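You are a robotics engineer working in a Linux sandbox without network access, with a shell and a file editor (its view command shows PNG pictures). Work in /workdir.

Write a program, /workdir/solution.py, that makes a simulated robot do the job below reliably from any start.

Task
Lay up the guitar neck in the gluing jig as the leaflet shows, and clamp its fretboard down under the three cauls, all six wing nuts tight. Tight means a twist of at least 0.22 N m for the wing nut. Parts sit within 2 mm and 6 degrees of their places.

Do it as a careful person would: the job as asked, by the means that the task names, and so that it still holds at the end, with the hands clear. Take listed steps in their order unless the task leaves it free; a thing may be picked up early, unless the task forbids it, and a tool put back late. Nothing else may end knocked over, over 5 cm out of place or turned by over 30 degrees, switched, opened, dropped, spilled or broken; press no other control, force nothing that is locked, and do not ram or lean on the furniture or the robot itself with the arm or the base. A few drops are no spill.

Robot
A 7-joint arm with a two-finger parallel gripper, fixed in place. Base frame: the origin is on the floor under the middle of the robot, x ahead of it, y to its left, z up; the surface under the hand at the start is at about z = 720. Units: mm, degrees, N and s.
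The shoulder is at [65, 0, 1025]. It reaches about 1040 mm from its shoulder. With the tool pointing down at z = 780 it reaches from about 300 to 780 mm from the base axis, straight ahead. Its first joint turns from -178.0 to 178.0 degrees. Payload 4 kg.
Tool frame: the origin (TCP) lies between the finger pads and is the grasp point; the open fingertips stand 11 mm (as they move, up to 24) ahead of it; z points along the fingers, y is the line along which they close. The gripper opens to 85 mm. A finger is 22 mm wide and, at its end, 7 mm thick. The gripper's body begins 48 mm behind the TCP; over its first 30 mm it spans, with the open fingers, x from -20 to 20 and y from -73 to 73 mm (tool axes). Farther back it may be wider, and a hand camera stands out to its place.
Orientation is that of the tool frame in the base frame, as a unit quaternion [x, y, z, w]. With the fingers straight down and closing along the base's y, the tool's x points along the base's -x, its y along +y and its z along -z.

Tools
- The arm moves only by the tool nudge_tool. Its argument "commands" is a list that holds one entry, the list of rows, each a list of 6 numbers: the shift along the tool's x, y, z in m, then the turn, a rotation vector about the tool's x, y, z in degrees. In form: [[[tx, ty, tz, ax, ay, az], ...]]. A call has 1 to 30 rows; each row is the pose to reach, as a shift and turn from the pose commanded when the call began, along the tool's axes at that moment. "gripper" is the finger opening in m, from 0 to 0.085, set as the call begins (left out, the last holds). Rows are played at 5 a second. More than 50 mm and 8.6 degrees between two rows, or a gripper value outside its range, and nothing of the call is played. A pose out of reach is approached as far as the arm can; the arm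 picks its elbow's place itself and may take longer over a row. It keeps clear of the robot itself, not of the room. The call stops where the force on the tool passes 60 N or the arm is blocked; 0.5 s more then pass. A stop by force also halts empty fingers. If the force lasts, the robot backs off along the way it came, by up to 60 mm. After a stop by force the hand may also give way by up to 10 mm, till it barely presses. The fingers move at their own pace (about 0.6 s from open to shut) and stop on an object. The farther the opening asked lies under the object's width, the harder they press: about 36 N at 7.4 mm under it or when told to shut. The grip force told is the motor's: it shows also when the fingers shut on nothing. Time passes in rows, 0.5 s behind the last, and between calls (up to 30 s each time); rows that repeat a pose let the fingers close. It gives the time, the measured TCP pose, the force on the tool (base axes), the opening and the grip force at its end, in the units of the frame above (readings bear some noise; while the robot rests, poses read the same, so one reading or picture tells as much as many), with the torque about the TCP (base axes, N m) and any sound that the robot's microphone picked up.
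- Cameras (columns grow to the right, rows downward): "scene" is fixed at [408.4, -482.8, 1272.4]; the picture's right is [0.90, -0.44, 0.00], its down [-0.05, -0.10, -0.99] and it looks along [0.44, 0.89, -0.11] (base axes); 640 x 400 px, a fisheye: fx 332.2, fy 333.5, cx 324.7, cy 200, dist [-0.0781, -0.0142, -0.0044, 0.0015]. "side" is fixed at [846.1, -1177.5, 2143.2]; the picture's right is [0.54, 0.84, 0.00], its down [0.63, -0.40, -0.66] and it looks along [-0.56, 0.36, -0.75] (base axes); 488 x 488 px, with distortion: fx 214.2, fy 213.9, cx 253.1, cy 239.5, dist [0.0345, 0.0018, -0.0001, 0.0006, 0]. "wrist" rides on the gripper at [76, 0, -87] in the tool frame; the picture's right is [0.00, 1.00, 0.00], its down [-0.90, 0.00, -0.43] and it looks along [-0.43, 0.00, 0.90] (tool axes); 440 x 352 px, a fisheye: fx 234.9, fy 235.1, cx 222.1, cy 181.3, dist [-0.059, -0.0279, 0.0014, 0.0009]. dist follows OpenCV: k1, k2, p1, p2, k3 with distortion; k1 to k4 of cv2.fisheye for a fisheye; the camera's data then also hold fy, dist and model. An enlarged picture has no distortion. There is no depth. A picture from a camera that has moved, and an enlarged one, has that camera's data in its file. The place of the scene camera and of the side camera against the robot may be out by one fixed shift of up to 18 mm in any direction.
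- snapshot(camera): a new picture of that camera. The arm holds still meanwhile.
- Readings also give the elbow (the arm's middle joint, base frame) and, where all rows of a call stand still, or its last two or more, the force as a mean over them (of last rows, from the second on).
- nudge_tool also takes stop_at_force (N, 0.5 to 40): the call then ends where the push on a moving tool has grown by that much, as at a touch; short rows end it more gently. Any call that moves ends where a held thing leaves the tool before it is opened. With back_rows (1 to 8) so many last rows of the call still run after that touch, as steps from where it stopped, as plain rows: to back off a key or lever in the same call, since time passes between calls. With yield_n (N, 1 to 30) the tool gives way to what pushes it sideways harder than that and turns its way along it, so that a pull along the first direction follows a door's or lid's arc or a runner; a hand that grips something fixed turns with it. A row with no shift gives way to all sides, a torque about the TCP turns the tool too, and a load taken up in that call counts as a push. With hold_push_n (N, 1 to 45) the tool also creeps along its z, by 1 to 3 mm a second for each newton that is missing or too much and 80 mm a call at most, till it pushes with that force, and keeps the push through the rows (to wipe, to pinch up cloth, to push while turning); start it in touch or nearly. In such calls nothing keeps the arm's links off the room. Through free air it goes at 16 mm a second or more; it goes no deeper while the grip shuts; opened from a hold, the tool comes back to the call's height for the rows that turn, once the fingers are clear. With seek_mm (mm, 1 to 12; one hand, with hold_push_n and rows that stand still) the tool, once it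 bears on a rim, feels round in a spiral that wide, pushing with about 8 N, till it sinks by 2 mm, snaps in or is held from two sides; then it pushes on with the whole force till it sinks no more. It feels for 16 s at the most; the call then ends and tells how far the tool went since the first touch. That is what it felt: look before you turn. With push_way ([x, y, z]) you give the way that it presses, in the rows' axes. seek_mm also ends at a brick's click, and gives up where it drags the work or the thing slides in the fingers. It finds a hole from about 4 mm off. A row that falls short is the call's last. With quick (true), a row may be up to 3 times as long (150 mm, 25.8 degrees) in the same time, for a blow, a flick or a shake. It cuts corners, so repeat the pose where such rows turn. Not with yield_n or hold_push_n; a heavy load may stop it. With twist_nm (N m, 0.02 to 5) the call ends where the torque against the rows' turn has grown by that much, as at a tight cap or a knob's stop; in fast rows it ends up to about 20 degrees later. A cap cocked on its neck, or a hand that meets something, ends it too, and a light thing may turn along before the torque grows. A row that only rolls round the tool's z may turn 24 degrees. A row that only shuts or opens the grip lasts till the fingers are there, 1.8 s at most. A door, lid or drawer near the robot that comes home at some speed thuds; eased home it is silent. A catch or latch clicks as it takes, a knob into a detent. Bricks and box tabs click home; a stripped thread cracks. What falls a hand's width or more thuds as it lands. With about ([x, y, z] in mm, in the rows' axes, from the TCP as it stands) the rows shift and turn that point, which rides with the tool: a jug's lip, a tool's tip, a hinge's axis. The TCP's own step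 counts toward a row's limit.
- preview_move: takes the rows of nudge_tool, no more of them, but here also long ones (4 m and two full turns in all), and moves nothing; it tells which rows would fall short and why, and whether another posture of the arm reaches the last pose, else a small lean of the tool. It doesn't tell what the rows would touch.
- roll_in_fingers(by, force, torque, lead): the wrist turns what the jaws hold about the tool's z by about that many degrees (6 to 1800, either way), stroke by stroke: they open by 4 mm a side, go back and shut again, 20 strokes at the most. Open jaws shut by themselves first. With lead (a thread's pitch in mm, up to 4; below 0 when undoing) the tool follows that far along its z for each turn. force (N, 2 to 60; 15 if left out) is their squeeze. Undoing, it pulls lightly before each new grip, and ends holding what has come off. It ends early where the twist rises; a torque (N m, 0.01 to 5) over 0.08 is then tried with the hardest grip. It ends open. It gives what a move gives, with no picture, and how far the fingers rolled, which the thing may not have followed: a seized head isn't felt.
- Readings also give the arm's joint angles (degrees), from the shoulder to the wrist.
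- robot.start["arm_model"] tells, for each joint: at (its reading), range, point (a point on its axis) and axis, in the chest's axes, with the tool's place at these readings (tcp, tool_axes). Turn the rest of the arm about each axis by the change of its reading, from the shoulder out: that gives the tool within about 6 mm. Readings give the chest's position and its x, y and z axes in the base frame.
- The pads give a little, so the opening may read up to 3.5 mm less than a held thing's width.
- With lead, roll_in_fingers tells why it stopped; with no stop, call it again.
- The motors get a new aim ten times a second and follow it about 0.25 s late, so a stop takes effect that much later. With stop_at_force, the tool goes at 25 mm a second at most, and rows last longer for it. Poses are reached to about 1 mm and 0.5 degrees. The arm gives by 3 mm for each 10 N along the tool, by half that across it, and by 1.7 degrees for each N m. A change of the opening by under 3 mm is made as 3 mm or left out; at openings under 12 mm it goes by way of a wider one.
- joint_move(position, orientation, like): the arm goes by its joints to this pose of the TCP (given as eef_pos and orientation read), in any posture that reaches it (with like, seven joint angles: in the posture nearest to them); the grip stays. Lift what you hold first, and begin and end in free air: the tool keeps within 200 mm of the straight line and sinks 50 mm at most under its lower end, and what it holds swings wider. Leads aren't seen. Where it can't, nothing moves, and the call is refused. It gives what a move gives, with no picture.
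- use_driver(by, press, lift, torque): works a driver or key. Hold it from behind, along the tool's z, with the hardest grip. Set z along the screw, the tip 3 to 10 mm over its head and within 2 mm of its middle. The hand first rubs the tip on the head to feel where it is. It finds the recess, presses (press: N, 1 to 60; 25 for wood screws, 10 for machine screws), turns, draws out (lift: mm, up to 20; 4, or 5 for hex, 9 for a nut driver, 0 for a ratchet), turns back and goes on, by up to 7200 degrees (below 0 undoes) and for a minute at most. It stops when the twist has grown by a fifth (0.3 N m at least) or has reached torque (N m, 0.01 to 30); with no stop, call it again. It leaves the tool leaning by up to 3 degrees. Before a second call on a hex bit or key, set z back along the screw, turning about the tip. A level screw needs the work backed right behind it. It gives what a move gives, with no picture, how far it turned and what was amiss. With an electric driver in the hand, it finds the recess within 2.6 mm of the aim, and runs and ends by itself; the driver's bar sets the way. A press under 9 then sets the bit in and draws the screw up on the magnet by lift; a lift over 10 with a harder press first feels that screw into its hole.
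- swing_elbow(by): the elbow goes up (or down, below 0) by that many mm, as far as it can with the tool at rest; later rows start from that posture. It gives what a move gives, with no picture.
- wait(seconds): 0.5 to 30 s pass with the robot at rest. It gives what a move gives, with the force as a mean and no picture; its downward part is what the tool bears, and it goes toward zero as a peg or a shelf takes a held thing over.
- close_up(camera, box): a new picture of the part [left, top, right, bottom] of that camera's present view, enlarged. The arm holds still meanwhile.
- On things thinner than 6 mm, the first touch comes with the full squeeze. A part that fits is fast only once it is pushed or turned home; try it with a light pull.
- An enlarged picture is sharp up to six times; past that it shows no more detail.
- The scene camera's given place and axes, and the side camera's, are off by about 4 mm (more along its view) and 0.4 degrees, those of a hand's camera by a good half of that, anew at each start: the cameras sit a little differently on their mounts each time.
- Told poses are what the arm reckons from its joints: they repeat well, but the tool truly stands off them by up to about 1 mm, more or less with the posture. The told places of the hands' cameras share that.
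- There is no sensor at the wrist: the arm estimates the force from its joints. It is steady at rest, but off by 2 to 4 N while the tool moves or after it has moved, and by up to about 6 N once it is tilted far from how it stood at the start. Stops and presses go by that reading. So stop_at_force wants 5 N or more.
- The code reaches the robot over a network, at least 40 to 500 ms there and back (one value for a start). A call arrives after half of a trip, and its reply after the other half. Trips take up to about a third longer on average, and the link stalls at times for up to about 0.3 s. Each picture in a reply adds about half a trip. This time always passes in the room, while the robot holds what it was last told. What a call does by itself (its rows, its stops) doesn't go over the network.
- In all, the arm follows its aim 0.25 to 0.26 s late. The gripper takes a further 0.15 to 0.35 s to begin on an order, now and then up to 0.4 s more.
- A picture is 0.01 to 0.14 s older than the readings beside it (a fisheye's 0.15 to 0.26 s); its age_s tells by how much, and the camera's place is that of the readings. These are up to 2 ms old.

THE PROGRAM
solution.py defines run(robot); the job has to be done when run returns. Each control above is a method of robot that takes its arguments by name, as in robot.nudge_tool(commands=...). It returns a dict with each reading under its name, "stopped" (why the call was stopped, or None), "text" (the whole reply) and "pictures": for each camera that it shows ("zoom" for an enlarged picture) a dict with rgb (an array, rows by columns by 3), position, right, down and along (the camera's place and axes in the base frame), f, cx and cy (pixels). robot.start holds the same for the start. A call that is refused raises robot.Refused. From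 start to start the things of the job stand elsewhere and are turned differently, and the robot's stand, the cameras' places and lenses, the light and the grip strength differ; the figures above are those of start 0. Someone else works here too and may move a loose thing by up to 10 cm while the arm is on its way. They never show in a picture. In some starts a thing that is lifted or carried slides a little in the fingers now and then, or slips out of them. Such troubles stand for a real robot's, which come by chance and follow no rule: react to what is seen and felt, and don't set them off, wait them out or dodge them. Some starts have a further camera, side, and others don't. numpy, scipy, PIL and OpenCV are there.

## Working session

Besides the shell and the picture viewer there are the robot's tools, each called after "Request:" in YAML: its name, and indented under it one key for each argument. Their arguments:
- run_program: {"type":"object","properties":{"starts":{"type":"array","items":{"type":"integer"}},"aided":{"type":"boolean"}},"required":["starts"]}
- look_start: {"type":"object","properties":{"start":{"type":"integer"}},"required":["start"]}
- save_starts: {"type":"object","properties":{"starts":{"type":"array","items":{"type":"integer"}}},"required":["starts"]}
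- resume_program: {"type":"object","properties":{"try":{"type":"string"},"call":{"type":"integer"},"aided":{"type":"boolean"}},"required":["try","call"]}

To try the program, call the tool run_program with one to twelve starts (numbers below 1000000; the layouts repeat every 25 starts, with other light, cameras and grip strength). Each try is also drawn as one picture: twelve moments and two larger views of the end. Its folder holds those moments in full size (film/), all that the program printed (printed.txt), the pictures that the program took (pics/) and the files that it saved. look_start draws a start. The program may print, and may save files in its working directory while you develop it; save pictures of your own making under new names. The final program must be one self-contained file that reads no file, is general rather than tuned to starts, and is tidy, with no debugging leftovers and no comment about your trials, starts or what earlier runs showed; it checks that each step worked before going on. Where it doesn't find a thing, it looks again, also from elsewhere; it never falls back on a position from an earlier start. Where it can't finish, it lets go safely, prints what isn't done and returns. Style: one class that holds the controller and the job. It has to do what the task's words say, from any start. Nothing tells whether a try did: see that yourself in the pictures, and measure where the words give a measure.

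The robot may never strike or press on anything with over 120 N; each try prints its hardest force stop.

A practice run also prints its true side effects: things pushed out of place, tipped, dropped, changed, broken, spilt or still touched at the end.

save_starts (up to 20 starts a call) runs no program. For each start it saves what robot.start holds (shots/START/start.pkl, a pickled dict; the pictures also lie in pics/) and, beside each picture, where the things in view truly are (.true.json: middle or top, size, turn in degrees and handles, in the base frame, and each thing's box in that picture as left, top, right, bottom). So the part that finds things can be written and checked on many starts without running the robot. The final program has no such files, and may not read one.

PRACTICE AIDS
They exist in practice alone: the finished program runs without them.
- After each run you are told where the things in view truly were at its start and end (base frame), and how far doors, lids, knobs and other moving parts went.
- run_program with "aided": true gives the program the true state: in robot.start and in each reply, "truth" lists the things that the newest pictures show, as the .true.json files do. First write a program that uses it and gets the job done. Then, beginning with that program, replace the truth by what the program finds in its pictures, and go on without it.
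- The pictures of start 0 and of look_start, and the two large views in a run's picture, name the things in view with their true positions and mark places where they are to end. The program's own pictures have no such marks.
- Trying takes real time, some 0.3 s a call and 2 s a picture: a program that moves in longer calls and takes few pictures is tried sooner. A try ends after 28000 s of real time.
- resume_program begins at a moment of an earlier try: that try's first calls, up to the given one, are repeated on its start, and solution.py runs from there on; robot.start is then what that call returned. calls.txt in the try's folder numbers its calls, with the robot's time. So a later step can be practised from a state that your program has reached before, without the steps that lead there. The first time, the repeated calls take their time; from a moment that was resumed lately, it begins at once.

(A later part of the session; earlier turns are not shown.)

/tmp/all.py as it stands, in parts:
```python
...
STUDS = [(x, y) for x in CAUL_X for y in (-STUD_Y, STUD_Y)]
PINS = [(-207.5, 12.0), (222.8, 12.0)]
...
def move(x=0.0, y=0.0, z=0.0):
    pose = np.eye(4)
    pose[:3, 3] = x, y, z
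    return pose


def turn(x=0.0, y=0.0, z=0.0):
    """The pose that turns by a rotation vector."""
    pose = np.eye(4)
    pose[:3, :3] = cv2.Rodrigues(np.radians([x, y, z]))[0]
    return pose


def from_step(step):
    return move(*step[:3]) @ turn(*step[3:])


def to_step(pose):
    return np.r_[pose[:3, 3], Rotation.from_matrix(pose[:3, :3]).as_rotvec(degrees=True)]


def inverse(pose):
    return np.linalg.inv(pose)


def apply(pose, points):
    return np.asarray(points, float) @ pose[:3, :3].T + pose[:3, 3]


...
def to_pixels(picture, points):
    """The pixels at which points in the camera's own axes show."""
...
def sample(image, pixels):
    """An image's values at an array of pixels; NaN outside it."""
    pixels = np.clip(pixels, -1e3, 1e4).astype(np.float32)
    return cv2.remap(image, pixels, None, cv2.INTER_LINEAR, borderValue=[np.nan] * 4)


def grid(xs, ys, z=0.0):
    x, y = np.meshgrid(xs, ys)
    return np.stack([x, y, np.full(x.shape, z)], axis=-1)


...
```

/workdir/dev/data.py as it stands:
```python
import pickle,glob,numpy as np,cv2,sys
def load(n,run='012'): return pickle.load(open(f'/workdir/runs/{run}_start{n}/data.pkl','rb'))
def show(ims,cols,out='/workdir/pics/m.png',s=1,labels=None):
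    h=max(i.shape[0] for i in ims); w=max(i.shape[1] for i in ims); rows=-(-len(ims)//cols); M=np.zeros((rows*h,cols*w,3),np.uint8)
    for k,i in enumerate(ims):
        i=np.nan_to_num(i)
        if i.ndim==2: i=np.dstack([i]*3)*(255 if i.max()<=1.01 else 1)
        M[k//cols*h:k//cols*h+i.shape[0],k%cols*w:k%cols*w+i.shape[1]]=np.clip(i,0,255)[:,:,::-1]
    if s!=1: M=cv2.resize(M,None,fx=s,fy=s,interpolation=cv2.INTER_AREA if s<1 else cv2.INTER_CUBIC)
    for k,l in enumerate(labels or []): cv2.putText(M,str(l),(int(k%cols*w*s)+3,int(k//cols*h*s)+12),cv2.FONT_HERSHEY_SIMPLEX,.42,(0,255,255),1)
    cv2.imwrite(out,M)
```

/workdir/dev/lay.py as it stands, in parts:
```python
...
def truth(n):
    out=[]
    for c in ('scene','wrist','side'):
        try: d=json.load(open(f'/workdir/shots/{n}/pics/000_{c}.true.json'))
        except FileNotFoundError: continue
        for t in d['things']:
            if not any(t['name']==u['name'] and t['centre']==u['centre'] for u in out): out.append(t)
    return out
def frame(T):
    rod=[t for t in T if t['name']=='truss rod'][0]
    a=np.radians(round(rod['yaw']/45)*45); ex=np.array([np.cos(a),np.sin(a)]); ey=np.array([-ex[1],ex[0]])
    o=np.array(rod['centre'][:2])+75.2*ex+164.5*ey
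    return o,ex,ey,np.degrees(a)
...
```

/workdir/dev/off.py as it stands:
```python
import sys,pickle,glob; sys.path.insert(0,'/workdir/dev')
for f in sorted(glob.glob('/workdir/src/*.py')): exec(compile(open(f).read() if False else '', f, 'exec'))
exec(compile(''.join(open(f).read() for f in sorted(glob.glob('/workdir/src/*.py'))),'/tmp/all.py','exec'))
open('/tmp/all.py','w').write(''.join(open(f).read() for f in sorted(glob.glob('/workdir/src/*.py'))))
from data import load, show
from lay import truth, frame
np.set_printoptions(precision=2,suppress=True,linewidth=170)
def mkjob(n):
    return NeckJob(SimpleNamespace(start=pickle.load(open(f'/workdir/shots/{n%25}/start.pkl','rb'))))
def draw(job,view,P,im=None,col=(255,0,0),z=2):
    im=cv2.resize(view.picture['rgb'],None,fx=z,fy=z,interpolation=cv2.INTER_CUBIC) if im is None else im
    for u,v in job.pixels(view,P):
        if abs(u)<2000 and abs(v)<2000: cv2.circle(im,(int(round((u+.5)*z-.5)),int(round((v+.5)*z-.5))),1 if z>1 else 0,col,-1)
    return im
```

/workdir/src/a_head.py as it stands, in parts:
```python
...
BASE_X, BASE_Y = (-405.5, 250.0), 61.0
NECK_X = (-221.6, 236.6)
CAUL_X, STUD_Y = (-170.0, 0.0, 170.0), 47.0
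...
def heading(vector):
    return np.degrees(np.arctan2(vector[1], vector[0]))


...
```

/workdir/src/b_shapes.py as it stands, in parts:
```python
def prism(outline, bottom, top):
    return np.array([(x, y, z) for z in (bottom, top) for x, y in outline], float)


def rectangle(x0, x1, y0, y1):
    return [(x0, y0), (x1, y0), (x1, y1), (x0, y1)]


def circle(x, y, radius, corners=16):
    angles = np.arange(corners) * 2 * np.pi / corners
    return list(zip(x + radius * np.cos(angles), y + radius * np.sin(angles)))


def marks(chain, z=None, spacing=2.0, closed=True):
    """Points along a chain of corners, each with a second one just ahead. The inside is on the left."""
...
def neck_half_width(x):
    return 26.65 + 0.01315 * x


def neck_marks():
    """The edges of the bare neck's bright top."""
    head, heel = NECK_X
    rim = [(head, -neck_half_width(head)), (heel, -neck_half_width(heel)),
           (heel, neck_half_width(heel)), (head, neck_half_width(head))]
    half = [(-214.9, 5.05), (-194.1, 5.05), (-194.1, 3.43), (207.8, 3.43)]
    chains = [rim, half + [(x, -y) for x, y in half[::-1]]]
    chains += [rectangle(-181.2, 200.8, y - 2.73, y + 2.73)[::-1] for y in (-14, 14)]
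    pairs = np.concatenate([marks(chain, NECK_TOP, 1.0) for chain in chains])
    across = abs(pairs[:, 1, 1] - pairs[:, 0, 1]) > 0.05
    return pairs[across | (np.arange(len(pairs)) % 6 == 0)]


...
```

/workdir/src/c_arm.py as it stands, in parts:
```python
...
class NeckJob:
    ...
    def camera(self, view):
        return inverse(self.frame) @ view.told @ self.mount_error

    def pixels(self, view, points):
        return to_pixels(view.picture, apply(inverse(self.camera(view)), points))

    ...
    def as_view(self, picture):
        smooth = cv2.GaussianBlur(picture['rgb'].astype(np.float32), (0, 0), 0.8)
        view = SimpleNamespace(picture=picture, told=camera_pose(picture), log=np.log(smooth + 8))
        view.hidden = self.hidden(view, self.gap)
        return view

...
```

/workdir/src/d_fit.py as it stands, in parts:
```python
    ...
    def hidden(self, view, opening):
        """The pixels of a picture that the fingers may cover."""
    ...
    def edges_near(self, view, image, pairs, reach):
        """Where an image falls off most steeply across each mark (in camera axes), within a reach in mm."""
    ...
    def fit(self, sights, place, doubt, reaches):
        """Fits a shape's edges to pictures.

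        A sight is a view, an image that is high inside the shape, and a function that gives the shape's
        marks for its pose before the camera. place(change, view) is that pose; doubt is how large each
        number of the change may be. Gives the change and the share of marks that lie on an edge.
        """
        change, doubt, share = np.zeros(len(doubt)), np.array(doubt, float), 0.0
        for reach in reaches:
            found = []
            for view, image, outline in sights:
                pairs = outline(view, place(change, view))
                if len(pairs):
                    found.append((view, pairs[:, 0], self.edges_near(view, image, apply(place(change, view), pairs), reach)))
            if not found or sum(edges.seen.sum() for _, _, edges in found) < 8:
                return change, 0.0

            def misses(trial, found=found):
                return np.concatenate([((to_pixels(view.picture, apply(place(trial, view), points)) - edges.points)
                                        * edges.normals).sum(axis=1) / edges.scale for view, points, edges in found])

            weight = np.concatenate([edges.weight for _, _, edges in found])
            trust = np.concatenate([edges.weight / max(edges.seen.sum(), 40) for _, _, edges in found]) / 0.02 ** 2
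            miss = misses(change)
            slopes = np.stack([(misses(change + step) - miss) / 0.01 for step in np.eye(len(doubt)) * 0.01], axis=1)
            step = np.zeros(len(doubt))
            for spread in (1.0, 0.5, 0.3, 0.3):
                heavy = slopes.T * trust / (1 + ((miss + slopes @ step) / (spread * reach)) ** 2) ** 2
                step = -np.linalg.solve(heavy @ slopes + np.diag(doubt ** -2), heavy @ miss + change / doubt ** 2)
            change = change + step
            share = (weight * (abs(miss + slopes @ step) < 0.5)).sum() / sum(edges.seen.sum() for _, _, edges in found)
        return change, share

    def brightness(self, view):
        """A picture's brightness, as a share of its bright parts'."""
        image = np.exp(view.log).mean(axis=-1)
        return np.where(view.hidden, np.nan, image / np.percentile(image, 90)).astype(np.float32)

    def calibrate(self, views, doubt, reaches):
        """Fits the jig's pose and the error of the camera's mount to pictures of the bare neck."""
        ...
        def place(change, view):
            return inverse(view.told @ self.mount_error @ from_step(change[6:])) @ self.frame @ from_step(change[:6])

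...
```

View /workdir/pics/m.png

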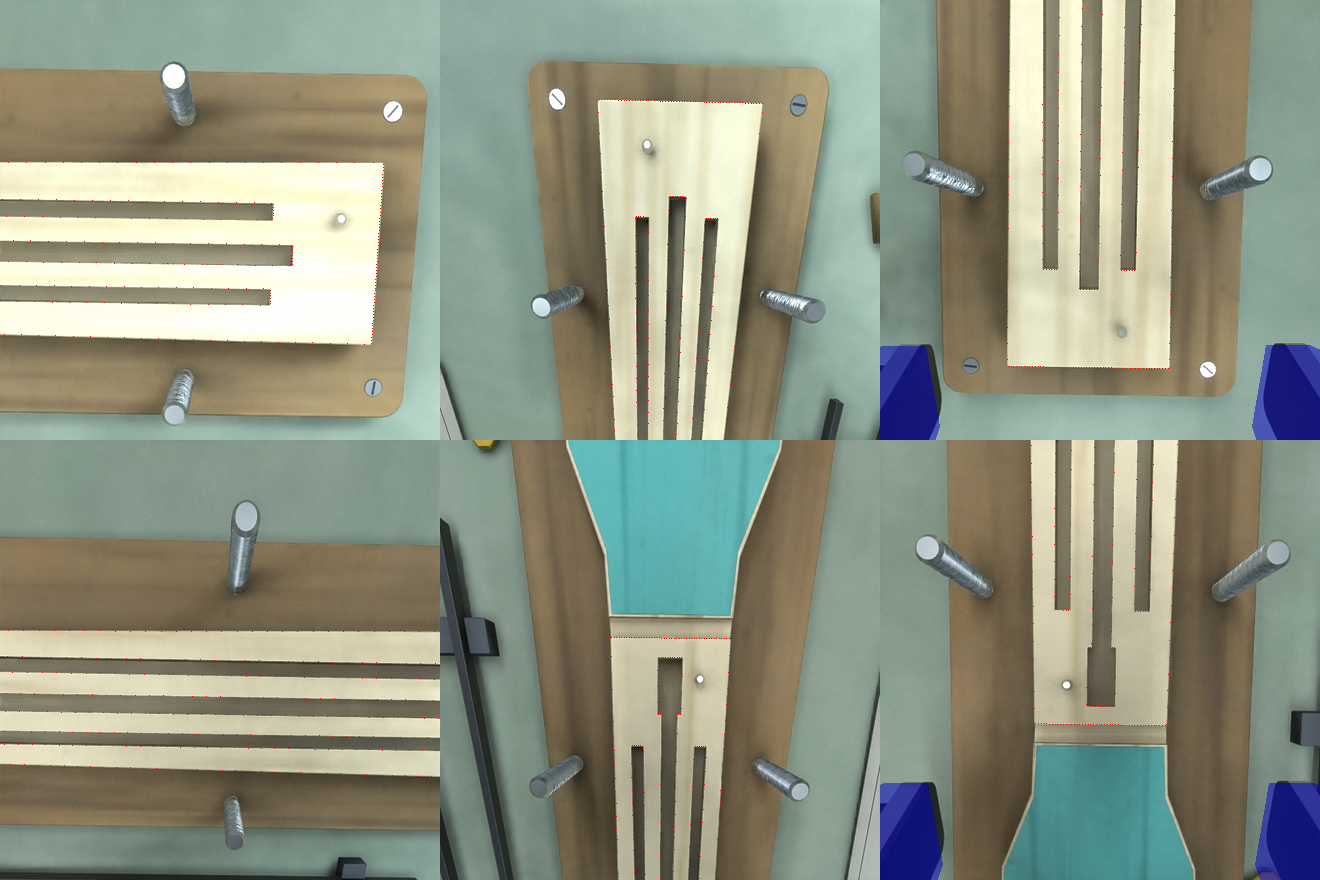

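```bash
cd /workdir && cat > dev/t4.py <<'E'
exec(open('/workdir/dev/off.py').read())
cal=pickle.load(open('/workdir/dev/cal.pkl','rb')); from collections import defaultdict
S=defaultdict(list); mos=[]
for n in range(12):
    d=load(n); j=mkjob(n); j.frame,j.mount_error=cal[n]; T=truth(n); B=[]
    def at(name,fn):
        out=[]
        for t in T:
            if t['name']==name:
                P=inverse(j.frame)@move(*t['centre'])@turn(z=t['yaw']); out.append(apply(P,fn))
        return np.vstack(out)
    probes={'rod':at('truss rod',[(x,0,4.5) for x in range(-100,200,30)]),'strip':at('carbon strip',[(x,0,4.5) for x in range(-130,130,30)]),'board':at('slotted fretboard',[(x,-19,3) for x in range(-200,200,23)]),
      'caul':at('cork-faced caul',[(0,y,9.5) for y in range(-36,37,12)]),'bone':at('bone nut',[(0,y,6) for y in range(-15,16,10)]),
      'plate':grid([-410,-390,-375],[-140,-200,-160],2).reshape(-1,3),'base':grid(range(-260,240,37),[-45,45],16).reshape(-1,3),'neck':grid(range(-150,200,40),[-7.5,7.5],40).reshape(-1,3),
      'teal':grid([-360,-290,-260],[-10,10],41).reshape(-1,3),'rail':grid([-225.5,75],[-113,-147],12).reshape(-1,3)}
    for k in [f'sur{i}' for i in range(8)]:
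        v=j.as_view(d[k]['picture']); G=grid(np.arange(-620,400,8.),np.arange(-270,150,8.)); px=j.pixels(v,G); im=np.where(v.hidden[...,None],np.nan,v.log).astype(np.float32)
        free=((abs(G[...,1])>70)|(G[...,0]<-420)|(G[...,0]>270))&((G[...,1]<60)|(abs(G[...,0])>300))
        c=sample(im,px)[free]; c=c[np.isfinite(c[:,0])]; b=np.median(c,0)
        for it in range(3): b=np.median(c[np.linalg.norm((c-b)-.7*(c-b).mean(1,keepdims=True),axis=1)<.12],0)
        B.append(b)
        for name,P in probes.items():
            q=sample(im,j.pixels(v,P)[None])[0]; q=q[np.isfinite(q[:,0])]
            if len(q)>=2: S[name].append(np.median(q,0)-b)
    B=np.array(B); print(n,'L',B.mean(1),'R-G',(B[:,0]-B[:,1]),'G-B',(B[:,1]-B[:,2]))
for name,v in S.items():
    v=np.array(v); f=np.c_[v.mean(1),v[:,0]-v[:,1],v[:,1]-v[:,2]]; print(f'{name:6s}',len(v),'rgb',np.median(v,0),' L,R-G,G-B: 2%',np.percentile(f,2,0),'50%',np.median(f,0),'98%',np.percentile(f,98,0))
E
python3 dev/t4.py
```

```text
0 L [5.16 4.99 4.97 4.89 5.11 5.07 5.18 5.25] R-G [-0.16 -0.15 -0.14 -0.14 -0.14 -0.13 -0.14 -0.16] G-B [0.07 0.08 0.08 0.08 0.08 0.08 0.06 0.06]
1 L [4.99 5.03 4.88 4.93 4.97 5.   4.95 5.14] R-G [-0.08 -0.07 -0.06 -0.06 -0.05 -0.05 -0.06 -0.08] G-B [0.11 0.12 0.13 0.13 0.12 0.12 0.11 0.1 ]
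2 L [5.23 5.09 5.11 5.11 5.1  5.15 5.14 5.11] R-G [-0.04 -0.02 -0.01 -0.   -0.   -0.   -0.02 -0.04] G-B [0.1  0.12 0.14 0.13 0.14 0.14 0.12 0.1 ]
3 L [5.12 4.93 5.1  5.   5.02 4.99 4.99 5.03] R-G [-0.07 -0.07 -0.06 -0.05 -0.06 -0.05 -0.06 -0.07] G-B [0.08 0.08 0.08 0.08 0.08 0.08 0.08 0.08]
4 L [5.1  4.99 5.05 5.   5.11 5.13 5.07 5.18] R-G [-0.11 -0.1  -0.09 -0.09 -0.08 -0.09 -0.09 -0.11] G-B [0.09 0.09 0.11 0.11 0.1  0.09 0.08 0.08]
5 L [4.99 4.86 4.92 4.91 4.94 4.87 4.98 4.99] R-G [-0.1  -0.1  -0.08 -0.08 -0.08 -0.08 -0.08 -0.1 ] G-B [0.12 0.13 0.12 0.12 0.11 0.11 0.12 0.12]
6 L [4.98 4.85 4.98 4.91 4.97 4.97 4.83 4.88] R-G [-0.12 -0.13 -0.12 -0.12 -0.11 -0.11 -0.13 -0.13] G-B [0.06 0.06 0.06 0.06 0.05 0.05 0.06 0.06]
7 L [5.   4.82 4.92 4.81 4.91 4.78 4.9  5.06] R-G [-0.11 -0.1  -0.1  -0.1  -0.1  -0.1  -0.1  -0.1 ] G-B [0.12 0.11 0.1  0.1  0.1  0.1  0.11 0.11]
8 L [5.23 5.15 5.2  5.13 5.21 5.18 5.06 5.2 ] R-G [-0.09 -0.07 -0.06 -0.06 -0.06 -0.06 -0.06 -0.09] G-B [0.04 0.04 0.06 0.05 0.05 0.05 0.04 0.03]
9 L [5.29 4.79 4.81 4.9  4.8  4.78 4.9  5.44] R-G [-0.18 -0.14 -0.13 -0.13 -0.13 -0.13 -0.13 -0.17] G-B [ 0.01  0.07  0.09  0.08  0.09  0.09  0.07 -0.  ]
10 L [5.11 5.01 5.1  5.03 5.01 4.97 5.02 5.13] R-G [-0.11 -0.08 -0.08 -0.07 -0.07 -0.07 -0.07 -0.1 ] G-B [0.12 0.12 0.13 0.13 0.13 0.13 0.13 0.12]
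11 L [5.16 5.04 4.97 4.94 5.   5.04 5.1  5.2 ] R-G [-0.08 -0.08 -0.07 -0.07 -0.06 -0.06 -0.07 -0.08] G-B [0.09 0.11 0.12 0.12 0.12 0.11 0.1  0.09]
rod    66 rgb [-0.56 -0.27  0.27]  L,R-G,G-B: 2% [-0.35 -0.42 -0.6 ] 50% [-0.2  -0.28 -0.52] 98% [ 0.06 -0.11 -0.39]
strip  54 rgb [-0.52 -0.58 -0.49]  L,R-G,G-B: 2% [-0.92  0.01 -0.13] 50% [-0.53  0.05 -0.09] 98% [-0.33  0.08 -0.05]
caul   44 rgb [ 0.36  0.12 -0.07]  L,R-G,G-B: 2% [0.07 0.17 0.14] 50% [0.14 0.24 0.19] 98% [0.45 0.25 0.22]
bone   26 rgb [0.46 0.37 0.43]  L,R-G,G-B: 2% [ 0.19  0.06 -0.1 ] 50% [ 0.42  0.09 -0.07] 98% [ 0.6   0.16 -0.01]
base   72 rgb [-0.11 -0.37 -0.56]  L,R-G,G-B: 2% [-0.56  0.24  0.14] 50% [-0.35  0.27  0.18] 98% [-0.22  0.28  0.22]
neck   72 rgb [0.47 0.33 0.28]  L,R-G,G-B: 2% [0.11 0.07 0.01] 50% [0.36 0.15 0.06] 98% [0.48 0.18 0.1 ]
rail   69 rgb [-0.41 -0.44 -0.27]  L,R-G,G-B: 2% [-0.56  0.   -0.18] 50% [-0.37  0.03 -0.16] 98% [-0.27  0.05 -0.13]
plate  48 rgb [-0.43 -0.45 -0.29]  L,R-G,G-B: 2% [-0.64  0.01 -0.18] 50% [-0.39  0.03 -0.16] 98% [-0.34  0.06  0.31]
teal   40 rgb [-0.3   0.17  0.24]  L,R-G,G-B: 2% [-0.06 -0.5  -0.08] 50% [ 0.04 -0.47 -0.07] 98% [ 0.09 -0.43 -0.06]
board  36 rgb [-0.41 -0.73 -0.76]  L,R-G,G-B: 2% [-0.85  0.29 -0.  ] 50% [-0.63  0.32  0.03] 98% [-0.53  0.34  0.06]
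```

```bash
cd /workdir && python3 - <<'E'
s=open('src/d_fit.py').read()
s=s.replace("""        change, doubt, share = np.zeros(len(doubt)), np.array(doubt, float), 0.0
""","""        change, doubt, share = np.zeros(len(doubt) + 1), np.r_[doubt, 0.5], 0.0
""").replace("""        number of the change may be. Gives the change and the share of marks that lie on an edge.
""","""        number of the change may be. Gives the change and the share of marks that lie on an edge.
        A further number, the last, takes up how far blur swells the shape.
""").replace("place(change, view))\n                if len","place(change[:-1], view))\n                if len")
s=s.replace("""                pairs = outline(view, place(change[:-1], view))
                if len(pairs):
                    found.append((view, pairs[:, 0], self.edges_near(view, image, apply(place(change, view), pairs), reach)))
""","""                pose = place(change[:-1], view)
                pairs = outline(view, pose)
                if len(pairs):
                    found.append((view, pairs[:, 0], self.edges_near(view, image, apply(pose, pairs), reach)))
""")
s=s.replace("return change, 0.0","return change[:-1], 0.0").replace("        return change, share\n","        return change[:-1], share\n")
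s=s.replace("""                return np.concatenate([((to_pixels(view.picture, apply(place(trial, view), points)) - edges.points)
                                        * edges.normals).sum(axis=1) / edges.scale for view, points, edges in found])
""","""                return np.concatenate([
                    (((to_pixels(view.picture, apply(place(trial[:-1], view), points)) - edges.points)
                      * edges.normals).sum(axis=1) + trial[-1]) / edges.scale for view, points, edges in found])
""")
open('src/d_fit.py','w').write(s)
E
cat > dev/t5.py <<'E'
exec(open('/workdir/dev/off.py').read())
from collections import defaultdict
R=defaultdict(list); cal={}
for n in range(12):
    d=load(n); j=mkjob(n); V=[j.as_view(d[k]['picture']) for k in d if k.startswith('cal')]
    o,ex,ey,a=frame(truth(n)); j.frame=move(*o,720)@turn(z=a)
    sh=j.calibrate(V,[5,5,1,.1,.1,1,2.5,2.5,5,.25,.25,.25],[4,4,3,2,1,.6,.6]); cal[n]=(j.frame,j.mount_error)
    pairs=neck_marks(); res=[]
    for v in V:
        c,s=j.fit([(v,j.brightness(v),lambda *_:pairs)],lambda c,v:inverse(j.camera(v))@from_step(c),[1,1,1,1e-3,1e-3,1e-3],[.6,.6]); res.append(c[2])
        T=inverse(j.camera(v)); e=j.edges_near(v,j.brightness(v),apply(T,pairs),.8)
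        miss=((e.points-j.pixels(v,pairs[:,0]))*e.normals).sum(1)/e.scale
        for p,m,w in zip(pairs,miss,e.weight):
            if w>.9:
                t=p[1]-p[0]
                key=('x',round(p[0,0],1),int(np.sign(t[1]))) if abs(t[1])>.05 else ('y',round(p[0,1],1) if abs(p[0,1])<20 else (99*np.sign(p[0,1])),int(p[0,0]//150),-int(np.sign(t[0])))
                R[key].append(m*key[-1])
    print(n,round(sh,2),'jig',to_step(inverse(move(*o,720)@turn(z=a))@j.frame),'mount',to_step(j.mount_error),'zres',np.array(res))
for k in sorted(R,key=lambda k:(k[0],k[1])): print(tuple(map(str,k)),len(R[k]),round(np.median(R[k]),2),end=' | ')
pickle.dump(cal,open('/workdir/dev/cal.pkl','wb'))
E
python3 dev/t5.py
```

```text
0 1.0 jig [-0.76  0.06  0.67  0.06  0.01 -0.02] mount [-0.35  2.68 -4.27 -0.19 -0.12  0.14] zres [ 0.5  -0.38  0.04 -0.26  0.02  0.35  0.54]
1 0.95 jig [ 0.51 -0.86  0.71  0.03 -0.04 -0.11] mount [1.9  0.9  0.23 0.12 0.2  0.11] zres [ 0.25 -0.48 -0.22 -0.17 -0.25  0.21  0.75]
2 0.99 jig [-1.29 -1.49  0.1   0.05 -0.05  0.15] mount [-1.58 -0.46 -5.91 -0.    0.2  -0.17] zres [ 0.79 -0.44  0.24 -0.4   0.3  -0.14  0.54]
3 1.0 jig [ 0.68 -1.54  0.39 -0.02  0.01  0.01] mount [ 2.07  0.42 -8.75  0.11 -0.18 -0.05] zres [ 0.69  0.06 -0.08  0.21  0.15]
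4 1.0 jig [ 0.98  0.11  0.2   0.02 -0.06 -0.02] mount [-0.59 -1.39 -1.98 -0.04  0.29  0.19] zres [ 0.61  0.09  0.33 -0.03  0.43]
5 0.99 jig [ 0.46 -0.52 -0.89  0.    0.18 -0.09] mount [ 2.17 -0.74 -0.61 -0.01 -0.08  0.03] zres [0.96 0.7  0.9  0.37 0.02 0.3  0.29]
6 0.98 jig [ 0.16 -0.11  1.43  0.02  0.04 -0.01] mount [ 0.92 -1.71  1.34 -0.23 -0.27 -0.22] zres [ 0.53  0.03 -0.14 -0.14  0.09  0.06  0.35]
7 0.99 jig [ 0.22 -2.11 -0.06  0.02  0.1  -0.08] mount [ 0.89  2.11  1.93  0.32 -0.29  0.04] zres [ 0.91  0.2   0.23  0.2  -0.05 -0.09  0.46]
8 1.0 jig [ 0.99 -0.27 -0.98  0.01  0.11 -0.05] mount [0.18 1.14 0.25 0.08 0.06 0.3 ] zres [ 0.89  0.27  0.33 -0.03 -0.06  0.02  0.53]
9 1.0 jig [ 0.08 -1.2   2.27  0.03 -0.02  0.01] mount [ 3.31  0.47  0.09  0.   -0.   -0.02] zres [ 0.23 -0.52 -0.21 -0.14  0.12]
10 1.0 jig [-0.52 -0.9   0.27  0.03  0.07 -0.  ] mount [ 0.63 -1.57 -0.8   0.12 -0.15  0.24] zres [ 0.9   0.27  0.18  0.16 -0.16  0.2   0.39]
11 0.97 jig [-0.69 -1.36  0.39  0.03  0.04  0.03] mount [-2.06  0.36 -1.42  0.44  0.24 -0.23] zres [1.   0.28 0.36 0.18 0.2  0.23 0.51]
('x', '-221.6', '-1') 1376 0.02 | ('x', '-214.9', '1') 330 -0.04 | ('x', '-194.1', '-1') 120 -0.01 | ('x', '-181.2', '1') 360 0.08 | ('x', '200.8', '-1') 432 -0.24 | ('x', '207.8', '-1') 252 -0.01 | ('x', '236.6', '1') 2160 -0.0 | ('y', '-99.0', '0', '-1') 421 -0.01 | ('y', '-99.0', '1', '-1') 540 -0.02 | ('y', '-99.0', '-1', '-1') 366 -0.03 | ('y', '-99.0', '-2', '-1') 360 -0.05 | ('y', '-16.7', '1', '1') 288 -0.03 | ('y', '-16.7', '0', '1') 433 0.0 | ('y', '-16.7', '-1', '1') 380 0.03 | ('y', '-16.7', '-2', '1') 150 0.04 | ('y', '-11.3', '0', '-1') 409 0.04 | ('y', '-11.3', '1', '-1') 324 0.01 | ('y', '-11.3', '-1', '-1') 362 0.05 | ('y', '-11.3', '-2', '-1') 150 0.03 | ('y', '-5.0', '-2', '1') 90 -0.01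 | ('y', '-3.4', '1', '1') 360 -0.03 | ('y', '-3.4', '0', '1') 418 -0.02 | ('y', '-3.4', '-1', '1') 347 -0.02 | ('y', '-3.4', '-2', '1') 210 -0.03 | ('y', '3.4', '0', '-1') 420 -0.01 | ('y', '3.4', '1', '-1') 324 -0.03 | ('y', '3.4', '-1', '-1') 330 0.02 | ('y', '3.4', '-2', '-1') 240 -0.01 | ('y', '5.0', '-2', '-1') 120 -0.01 | ('y', '11.3', '1', '1') 288 -0.05 | ('y', '11.3', '0', '1') 410 -0.03 | ('y', '11.3', '-1', '1') 325 -0.04 | ('y', '11.3', '-2', '1') 150 -0.03 | ('y', '16.7', '0', '-1') 403 -0.01 | ('y', '16.7', '1', '-1') 324 -0.01 | ('y', '16.7', '-1', '-1') 326 -0.0 | ('y', '16.7', '-2', '-1') 150 -0.01 | ('y', '99.0', '1', '1') 504 0.07 | ('y', '99.0', '0', '1') 406 0.08 | ('y', '99.0', '-1', '1') 305 0.07 | ('y', '99.0', '-2', '1') 360 0.05 | 
```

```bash
cd /workdir && sed -i 's/return 26.65 + 0.01315 \* x/return 26.7 + 0.0132 * x/; s/rectangle(-181.2, 200.8/rectangle(-181.15, 200.6/' src/b_shapes.py && python3 dev/t5.py | head -12 | cut -c1-150 && cat > dev/t6.py <<'E'
exec(open('/workdir/dev/off.py').read())
from collections import defaultdict
cal=pickle.load(open('/workdir/dev/cal.pkl','rb')); R=defaultdict(list)
for n in range(12):
    d=load(n); j=mkjob(n); j.frame,j.mount_error=cal[n]; V=[j.as_view(d[k]['picture']) for k in d if k.startswith('cal')]
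    for (x,y),z,r in [(s,80,3.0) for s in STUDS]+[(p,44,1.1) for p in PINS]:
        pairs=marks(circle(x,y,r,24),z)
        c,s=j.fit([(v,j.brightness(v),lambda *_:pairs) for v in V],lambda c,v:inverse(j.camera(v))@move(*c),[1,1,1.5],[1,.6,.4,.4]); R[(x,y)].append(np.r_[c,s])
for k,v in R.items(): print(k,np.median(v,0),np.std(v,0))
E
python3 dev/t6.py
```

```text
0 1.0 jig [-0.74  0.05  0.36  0.06  0.02 -0.02] mount [-0.38  2.58 -4.1  -0.21 -0.11  0.14] zres [ 0.39 -0.41 -0.02 -0.28 -0.01  0.28  0.4 ]
1 0.95 jig [ 0.53 -0.87  0.48  0.02 -0.04 -0.11] mount [1.81 0.81 0.33 0.1  0.23 0.12] zres [ 0.03 -0.81 -0.42 -0.24 -0.34  0.18  0.65]
2 0.99 jig [-1.29 -1.49 -0.17  0.05 -0.03  0.15] mount [-1.47 -0.56 -5.8  -0.02  0.17 -0.17] zres [ 0.69 -0.57  0.22 -0.42  0.2  -0.21  0.39]
3 1.0 jig [ 0.68 -1.54  0.03 -0.02  0.02  0.01] mount [ 2.11  0.31 -8.54  0.1  -0.2  -0.05] zres [ 0.47  0.13 -0.18  0.15 -0.  ]
4 1.0 jig [ 0.99  0.11 -0.07  0.02 -0.06 -0.02] mount [-0.59 -1.47 -1.87 -0.06  0.29  0.18] zres [ 0.49 -0.05  0.25 -0.06  0.4 ]
5 1.0 jig [ 0.46 -0.53 -1.05  0.    0.16 -0.09] mount [ 2.21 -0.79 -0.55 -0.02 -0.1   0.03] zres [0.72 0.6  0.77 0.29 0.02 0.29 0.22]
6 0.92 jig [ 0.18 -0.09  1.06  0.02  0.06 -0.01] mount [ 0.93 -1.87  1.4  -0.26 -0.27 -0.22] zres [ 0.53  0.05 -0.04 -0.06  0.13  0.09  0.31]
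7 1.0 jig [ 0.2  -2.1  -0.2   0.02  0.1  -0.08] mount [ 0.9   2.1   1.95  0.32 -0.3   0.04] zres [ 0.69  0.14  0.12  0.14 -0.1  -0.14  0.29]
8 1.0 jig [ 1.01 -0.27 -1.23  0.01  0.09 -0.05] mount [0.18 1.07 0.36 0.07 0.06 0.29] zres [ 0.63  0.13  0.17 -0.09 -0.07 -0.03  0.44]
9 1.0 jig [ 0.09 -1.22  1.79  0.03  0.01  0.02] mount [ 3.32  0.29  0.39 -0.02 -0.01 -0.02] zres [ 0.13 -0.57 -0.22 -0.17 -0.04]
10 1.0 jig [-0.52 -0.91  0.09  0.02  0.05 -0.  ] mount [ 0.64 -1.59 -0.73  0.12 -0.16  0.24] zres [ 0.65  0.06  0.05  0.11 -0.18  0.23  0.36]
11 0.98 jig [-0.7  -1.35  0.18  0.04  0.03  0.03] mount [-2.04  0.29 -1.35  0.43  0.23 -0.23] zres [0.85 0.19 0.24 0.16 0.19 0.19 0.46]
(-170.0, -47.0) [-0.41  0.03 -0.39  0.78] [0.15 0.23 0.8  0.12]
(-170.0, 47.0) [-0.34 -0.01 -0.29  0.99] [0.2  0.19 0.79 0.06]
(0.0, -47.0) [-0.    0.28 -0.27  0.23] [0.45 0.76 0.46 0.21]
(0.0, 47.0) [-0.12 -0.07 -0.1   1.  ] [0.37 0.07 0.08 0.01]
(170.0, -47.0) [-0.26 -0.08 -0.22  0.68] [0.3  0.24 0.96 0.06]
(170.0, 47.0) [-0.16  0.   -0.14  1.  ] [0.25 0.16 0.49 0.04]
(-207.5, 12.0) [ 0.14  0.07 -0.29  1.  ] [0.1  0.08 1.23 0.03]
(222.8, 12.0) [ 0.02 -0.04  0.38  0.68] [0.34 0.09 1.1  0.24]
```

```bash
cd /workdir && sed -i 's/(-214.9, 5.05), (-194.1, 5.05), (-194.1, 3.43), (207.8, 3.43)/(-214.65, 5.05), (-193.85, 5.05), (-193.85, 3.43), (208.05, 3.43)/; s/rectangle(-181.15, 200.6/rectangle(-180.9, 200.85/' src/b_shapes.py && sed -i 's/NECK_X = (-221.6, 236.6)/NECK_X = (-221.35, 236.85)/; s/PINS = .*/PINS = [(-207.1, 12.0), (223.0, 12.0)]/' src/a_head.py && cat >> src/b_shapes.py <<'E'
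def block(length, width, bottom, top):
    return prism(rectangle(-length / 2, length / 2, -width / 2, width / 2), bottom, top)


def wing_nut_pieces():
    outline = [(6.3, 9.0), (7.0, 1.75), (13.0, 4.3), (18.6, 11.7), (18.9, 16.9), (15.4, 20.0), (10.1, 17.0)]
    wings = [np.array([(x, sign * y, z) for x in (-1.5, 1.5) for y, z in outline]) for sign in (-1, 1)]
    return [prism(circle(0, 0, 7.25), 0, 9)] + wings


def kind(name, count, pieces, rests, faces=None):
    """A sort of part: convex pieces, and the turns in which it may lie. Fingers close along its y.

    Where faces is set, pictures show the upper face's edges better than the whole outline.
    """
    corners = np.vstack(pieces)
    return SimpleNamespace(name=name, count=count, pieces=pieces, corners=corners, faces=faces,
                           size=np.ptp(corners, axis=0), middle=(corners.min(axis=0) + corners.max(axis=0)) / 2,
                           rests=[turn(*rest) for rest in rests])


ROD = kind('truss rod', 1, [block(402, 6.2, 0, 9)], [(0, 0, 0)])
STRIP = kind('carbon strip', 2, [block(380, 4.9, 0, 9)], [(0, 0, 0)])
BOARD = kind('fretboard', 1, [prism([(-229, -22), (229, -28), (229, 28), (-229, 22)], 0, 6)], [(0, 0, 0)])
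BONE = kind('bone nut', 1, [block(44, 6, 0, 12)], [(0, 0, 0)], faces=True)
CAUL = kind('caul', 3, [block(118, 22, 0, 19)], [(0, 0, 0)], faces=True)
NUT = kind('wing nut', 6, wing_nut_pieces(), [(0, 90, 0), (0, 118, 0), (0, 0, 0)])
KINDS = (ROD, STRIP, BOARD, BONE, CAUL, NUT)


def ramp(values, low, high):
    return np.clip((values - low) / (high - low), 0, 1)


def likeness(sort, light, red, yellow):
    """How much pixels look like a part, from their brightness, red over green and green over blue."""
    if sort is ROD:
        return ramp(-yellow, 0.14, 0.48)
    if sort is STRIP:
        return ramp(-light, 0.1, 0.55) * ramp(-red, -0.24, -0.14) * ramp(yellow, -0.35, -0.22)
    if sort is BOARD:
        return ramp(red, 0.06, 0.28) * ramp(-yellow, -0.17, -0.08)
    if sort is BONE:
        return ramp(light + red - yellow, 0.05, 0.65) * ramp(-yellow, -0.12, -0.02) * ramp(red, -0.1, 0.02)
    if sort is CAUL:
        return ramp(red + yellow, 0.05, 0.4) * ramp(light, -0.45, 0.15) * ramp(-yellow, -0.5, -0.35)
    return ramp(yellow, 0.2, 0.5)


def shown_pieces(sort, pose):
    """The pieces whose outline a picture from above shows."""
    if not sort.faces:
        return sort.pieces
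    return [sort.corners[np.argsort(apply(pose, sort.corners)[:, 2])[4:]]]


def silhouette(pieces, view, pose):
    """Marks round the outline of convex pieces that stand at a pose before the camera."""
    pixels = [to_pixels(view.picture, apply(pose, piece)).astype(np.float32) for piece in pieces]
    orders = [cv2.convexHull(corners, clockwise=True, returnPoints=False).ravel() for corners in pixels]
    spacing = 1.0 if np.ptp(pieces[0], axis=0).max() < 60 else 2.0
    outline = []
    for index, (piece, order) in enumerate(zip(pieces, orders)):
        pairs = marks(piece[order], spacing=spacing)
        for other in range(len(pieces)):
            if other != index:
                hull = pixels[other][orders[other]]
                places = to_pixels(view.picture, apply(pose, pairs[:, 0]))
                pairs = pairs[np.array([cv2.pointPolygonTest(hull, tuple(place), True) < -2 for place in places], bool)]
        outline.append(pairs)
    return np.concatenate(outline)


def resting(sort, rest, x, y, yaw, floor):
    """The pose of a part that lies with its middle over a place."""
    pose = turn(z=yaw) @ rest @ move(*-sort.middle)
    return move(x, y, floor - apply(pose, sort.corners)[:, 2].min()) @ pose


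def centre(part):
    return apply(part.pose, part.kind.middle)


def ring_template(mask, gap, width):
    """A filter that gives the mean inside a mask less the mean in a ring round it."""
    distance = ndimage.distance_transform_edt(~mask)
    ring = (distance > gap) & (distance <= gap + width)
    return (mask / max(mask.sum(), 1) - ring / max(ring.sum(), 1)).astype(np.float32)


E
cat > src/e_parts.py <<'E'
    # ------------------------------------------------------------------ finding parts

    def bench_pixels(self, view):
        """The colours that a picture shows where the bench is mostly bare."""
        ground = grid(np.arange(-620, 400, 5.0), np.arange(-270, 60, 5.0))
        bare = (ground[..., 1] < -70) | (ground[..., 0] < -420) | (ground[..., 0] > 270)
        colours = sample(np.where(view.hidden[..., None], np.float32('nan'), view.log), self.pixels(view, ground))[bare]
        return colours[np.isfinite(colours[:, 0])]

    def learn_bench_colour(self, views):
        colours = np.vstack([self.bench_pixels(view) for view in views])
        self.bench_colour = np.median(colours, axis=0)

    def image_of(self, sort, view):
        """How much each pixel looks like a sort of part; NaN under the fingers."""
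        if not hasattr(view, 'images'):
            colour = view.log - self.bench_colour.astype(np.float32)
            light, red, yellow = colour.mean(axis=-1), colour[..., 0] - colour[..., 1], colour[..., 1] - colour[..., 2]
            bench = ((np.hypot(red, yellow) < 0.06) & (light > -0.6) & ~view.hidden).astype(np.float32)
            usual = np.median(light[bench > 0]) if bench.mean() > 0.02 else 0.0
            bench *= light > usual - 0.2
            total, count = (cv2.blur(cv2.blur(values, (61, 61)), (61, 61)) for values in (light * bench, bench))
            view.tones, view.images = (light - (total + 0.01 * usual) / (count + 0.01), red, yellow), {}
        if sort.name not in view.images:
            image = likeness(sort, *view.tones)
            if sort is NUT:
                image = np.maximum(image, self.glints(view, image))
            view.images[sort.name] = np.where(view.hidden, np.nan, image).astype(np.float32)
        return view.images[sort.name]

    def glints(self, view, brass):
        """Brass that mirrors a lamp shows nearly white: bright patches close to its yellow."""
        light, red, yellow = view.tones
        reach = 12 * view.picture['f'] / self.camera(view)[2, 3]
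        near = ndimage.distance_transform_edt(brass < 0.5) < reach
        return near * ramp(light + red + yellow, 0.15, 0.5) * ramp(light, 0.05, 0.2)

    def from_above(self, sort, views, ground):
        """A sort's likeness on a grid of places, each from the view that sees it most steeply."""
        top, best = np.zeros(ground.shape[:2], np.float32), np.full(ground.shape[:2], np.inf)
        for view in views:
            values = sample(self.image_of(sort, view), self.pixels(view, ground))
            slant = np.linalg.norm(ground[..., :2] - self.camera(view)[:2, 3], axis=-1)
            better = np.isfinite(values) & (slant < best)
            top[better], best[better] = values[better], slant[better]
        return top

    def spot(self, sort, views, area, floor=0.0):
        """Places in an area where a part of this sort may lie, the likeliest first."""
        long = sort.size[0] > 200
        step = 2.0 if long else 1.0
        ground = grid(np.arange(area[0], area[1], step), np.arange(area[2], area[3], step), floor + sort.size[2] * 0.8)
        if sort is NUT:
            ground[..., 2] = floor + 8
        top = self.from_above(sort, views, ground)
        half = int((np.linalg.norm(sort.size) / 2 + 12) / step)
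        options = [(rest, yaw) for rest in sort.rests for yaw in
                   np.arange(0, 360 if sort in (BOARD, NUT) else 180, 1 if long else 5 if sort is CAUL else 10)]
        best, choice = np.zeros(top.shape, np.float32), np.zeros(top.shape, int)
        for index, (rest, yaw) in enumerate(options):
            mask = np.zeros((2 * half + 1,) * 2, np.uint8)
            for piece in sort.pieces:
                corners = apply(resting(sort, rest, 0, 0, yaw, 0), piece)[:, :2] / step + half
                cv2.fillConvexPoly(mask, cv2.convexHull(np.round(corners * 16).astype(np.int32)), 1, shift=4)
            score = cv2.filter2D(top, -1, ring_template(mask > 0, 2 / step, 5 / step), borderType=cv2.BORDER_CONSTANT)
            choice[score > best] = index
            best = np.maximum(best, score)
        found = []
        while best.max() > 0.25 and len(found) < sort.count + 3:
            row, column = np.unravel_index(best.argmax(), best.shape)
            rest, yaw = options[choice[row, column]]
            pose = resting(sort, rest, *ground[row, column, :2], yaw, floor)
            found.append(SimpleNamespace(kind=sort, pose=pose, score=best[row, column]))
            local = abs(apply(inverse(pose), ground) - sort.middle)
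            best[(local < np.maximum(sort.size * 0.7, [16, 9, 16]) + 2).all(axis=-1)] = 0
        return found

    def fit_part(self, part, views, doubt, reaches):
        """Moves a part's pose onto its edges in pictures. Gives the share of its outline that fits."""
        sort, middle = part.kind, move(*centre(part))
        axes = middle @ turn(z=heading(part.pose[:3, 1]) - 90)
        pieces = shown_pieces(sort, part.pose)

        def place(change, view):
            return inverse(self.camera(view)) @ axes @ from_step(change) @ inverse(axes) @ part.pose

        sights = [(view, self.image_of(sort, view), lambda view, pose: silhouette(pieces, view, pose)) for view in views]
        change, share = self.fit(sights, place, doubt, reaches)
        part.pose = axes @ from_step(change) @ inverse(axes) @ part.pose
        return share

E
python3 - <<'E'
s=open('/workdir/src/b_shapes.py').read()
s=s.replace("""    return SimpleNamespace(name=name, count=count""","""    return Kind(name=name, count=count""").replace("def kind(name","""class Kind(SimpleNamespace):
    __eq__, __hash__ = object.__eq__, object.__hash__


def kind(name""")
open('/workdir/src/b_shapes.py','w').write(s)
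E
python3 dev/t5.py >/dev/null; cat > dev/t7.py <<'E'
exec(open('/workdir/dev/off.py').read())
import time
cal=pickle.load(open('/workdir/dev/cal.pkl','rb'))
NAME={'truss rod':ROD,'carbon strip':STRIP,'slotted fretboard':BOARD,'bone nut':BONE,'cork-faced caul':CAUL,'wing nut':NUT}
for n in map(int,sys.argv[1:]):
    d=load(n); j=mkjob(n); j.frame,j.mount_error=cal[n]; V=[j.as_view(d[f'sur{k}']['picture']) for k in range(8)]; j.learn_bench_colour(V); T=truth(n); ims=[]; print('start',n)
    for K in KINDS:
        t=time.time(); F=j.spot(K,V,(-660,460,-340,150),floor=8 if K.size[0]>200 else 0); tt=[apply(inverse(j.frame),x['centre']) for x in T if NAME.get(x['name']) is K]
        out=[]
        for f in F:
            e=min(np.linalg.norm((centre(f)-q)[:2]) for q in tt); out.append(f'{f.score:.2f}:'+(f'{e:.0f}' if e<12 else f'X({centre(f)[0]:.0f},{centre(f)[1]:.0f})'))
        print('   ',K.name,len(tt),' '.join(out),f'[{time.time()-t:.1f}s]')
        ims.append(j.from_above(K,V,grid(np.arange(-660,460,1.4),np.arange(150,-340,-1.4),10)))
    show(ims,2)
E
python3 dev/t7.py 4 9
```

```text
start 4
    truss rod 1 0.58:10 [1.7s]
    carbon strip 2 0.79:1 0.67:4 0.46:X(-62,-172) 0.44:X(122,-292) 0.42:X(-48,-248) [1.7s]
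    fretboard 1 0.82:1 0.31:X(234,-272) [3.7s]
    bone nut 1 0.64:2 0.57:X(-154,-220) 0.57:X(-213,-222) 0.56:X(435,-337) [0.9s]
    caul 3 0.83:1 0.80:1 0.78:1 0.27:X(64,-50) 0.26:X(88,49) 0.26:X(-67,48) [1.2s]
    wing nut 6 0.87:1 0.86:1 0.86:1 0.86:1 0.69:1 0.68:1 0.41:X(203,-102) 0.37:X(183,-186) 0.37:X(371,-138) [3.0s]
start 9
    truss rod 1 0.61:9 [1.6s]
    carbon strip 2 0.69:2 0.68:5 0.53:X(-90,-170) 0.39:X(124,-292) 0.37:X(-86,-246) [1.5s]
    fretboard 1 0.81:1 0.29:X(234,-272) 0.25:X(-2,0) [3.3s]
    bone nut 1 0.77:X(108,-5) 0.73:X(141,-5) 0.73:X(75,-5) 0.71:X(131,-22) [0.8s]
    caul 3 0.73:2 0.54:X(399,-327) 0.50:1 0.40:X(393,-309) 0.34:X(446,-304) 0.34:X(92,-48) [1.0s]
    wing nut 6 0.92:0 0.90:0 0.90:0 0.87:1 0.82:1 0.79:0 0.49:X(184,-182) 0.46:X(393,-165) 0.46:X(278,-187) [2.6s]
```

View /workdir/pics/m.png

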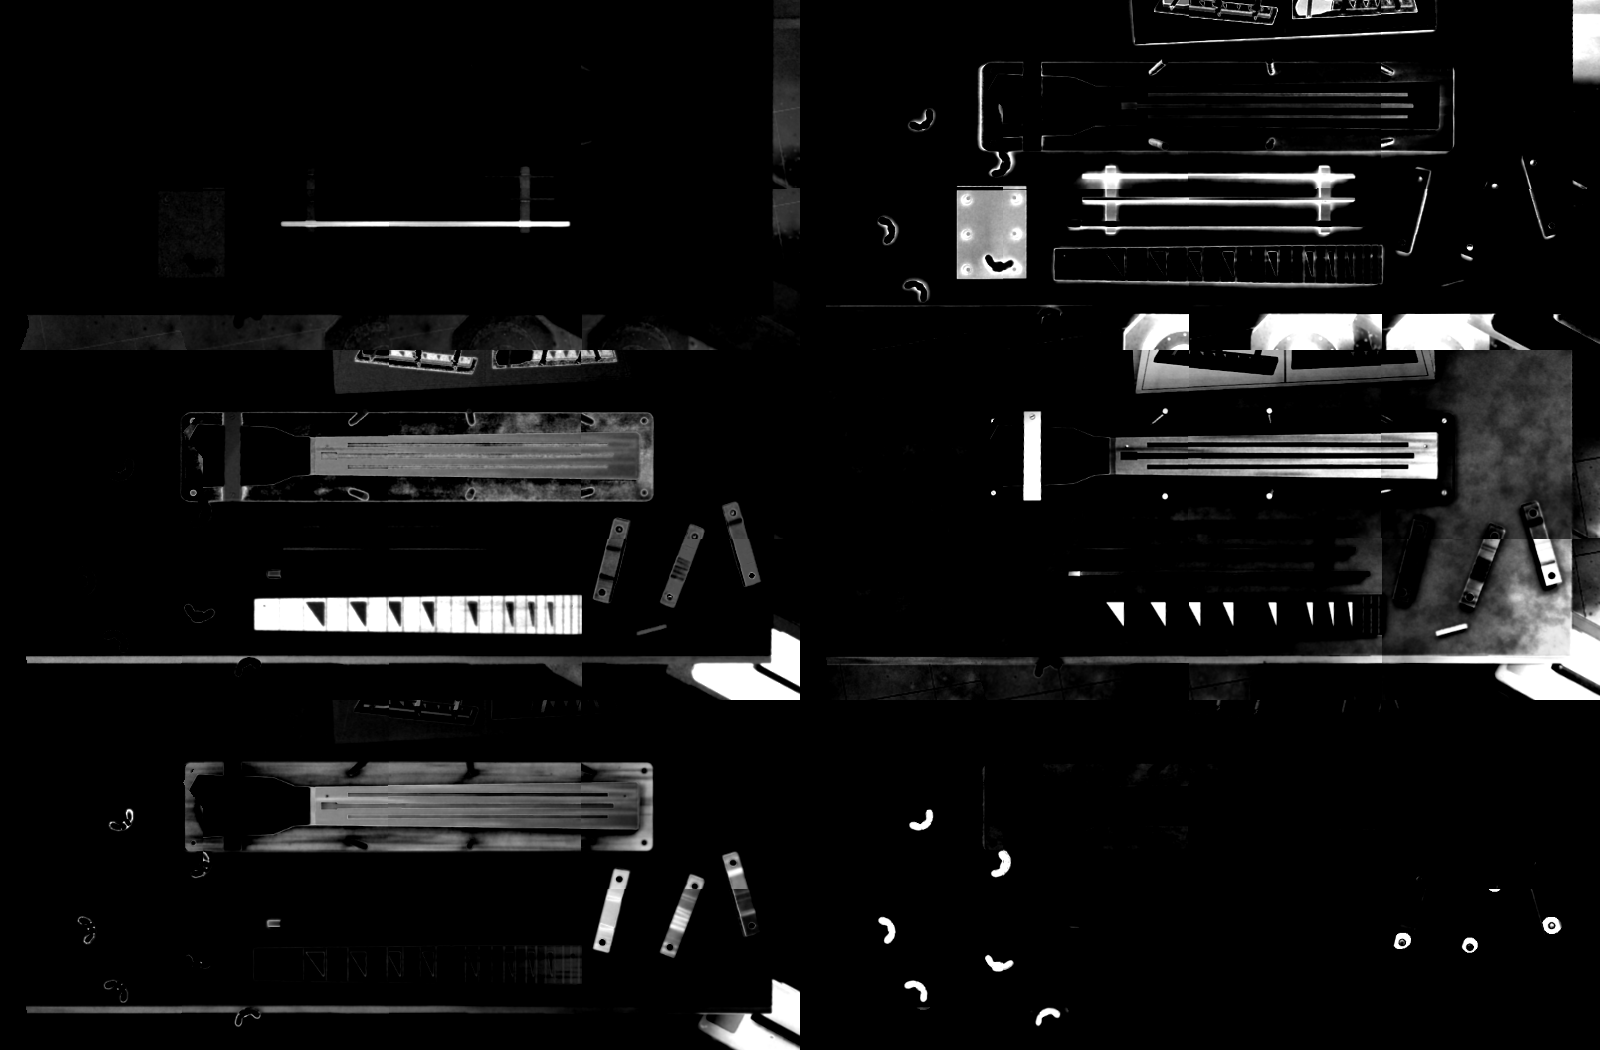

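```bash
cd /workdir/dev; python3 -c "
from data import *
ims=[];L=[]
for n,ks in ((9,['sur7','sur0','cal0']),(0,['sur7','bone8a','bone8b']),(2,['bone9a','bone9b','cork7a'])):
    d=load(n); print(list(d)[17:])
    for k in ks:
        k=k if k in d else [x for x in d if x[:4]==k[:4] and x[-1]==k[-1]][0]
        ims.append(d[k]['picture']['rgb']); L.append(f'{n} {k}')
show(ims,3,labels=L); im=ims[0]
for p in [(200,250),(380,250),(400,100),(125,200),(225,220),(300,190),(182,310),(50,280)]: print(p,im[p[1]-2:p[1]+2,p[0]-2:p[0]+2].mean((0,1)))"
```

```text
[]
['wing1a', 'wing1b', 'wing2a', 'wing2b', 'wing3a', 'wing3b', 'wing4a', 'wing4b', 'wing5a', 'wing5b', 'wing6a', 'wing6b', 'cork7a', 'bone8a', 'bone8b', 'cork9a', 'cork10a']
['wing1a', 'wing1b', 'wing2a', 'wing2b', 'wing3a', 'wing3b', 'wing4a', 'wing4b', 'wing5a', 'wing5b', 'wing6a', 'wing6b', 'cork7a', 'cork8a', 'bone9a', 'bone9b', 'cork10a']
(200, 250) [224.1875 229.9375 200.25  ]
(380, 250) [194.875  237.0625 253.6875]
(400, 100) [69.3125 85.6875 94.8125]
(125, 200) [238.0625 219.     173.4375]
(225, 220) [254.0625 240.25   190.5625]
(300, 190) [254.8125 254.8125 242.3125]
(182, 310) [253.75   254.8125 254.6875]
(50, 280) [86.875  80.5625 79.6875]
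```

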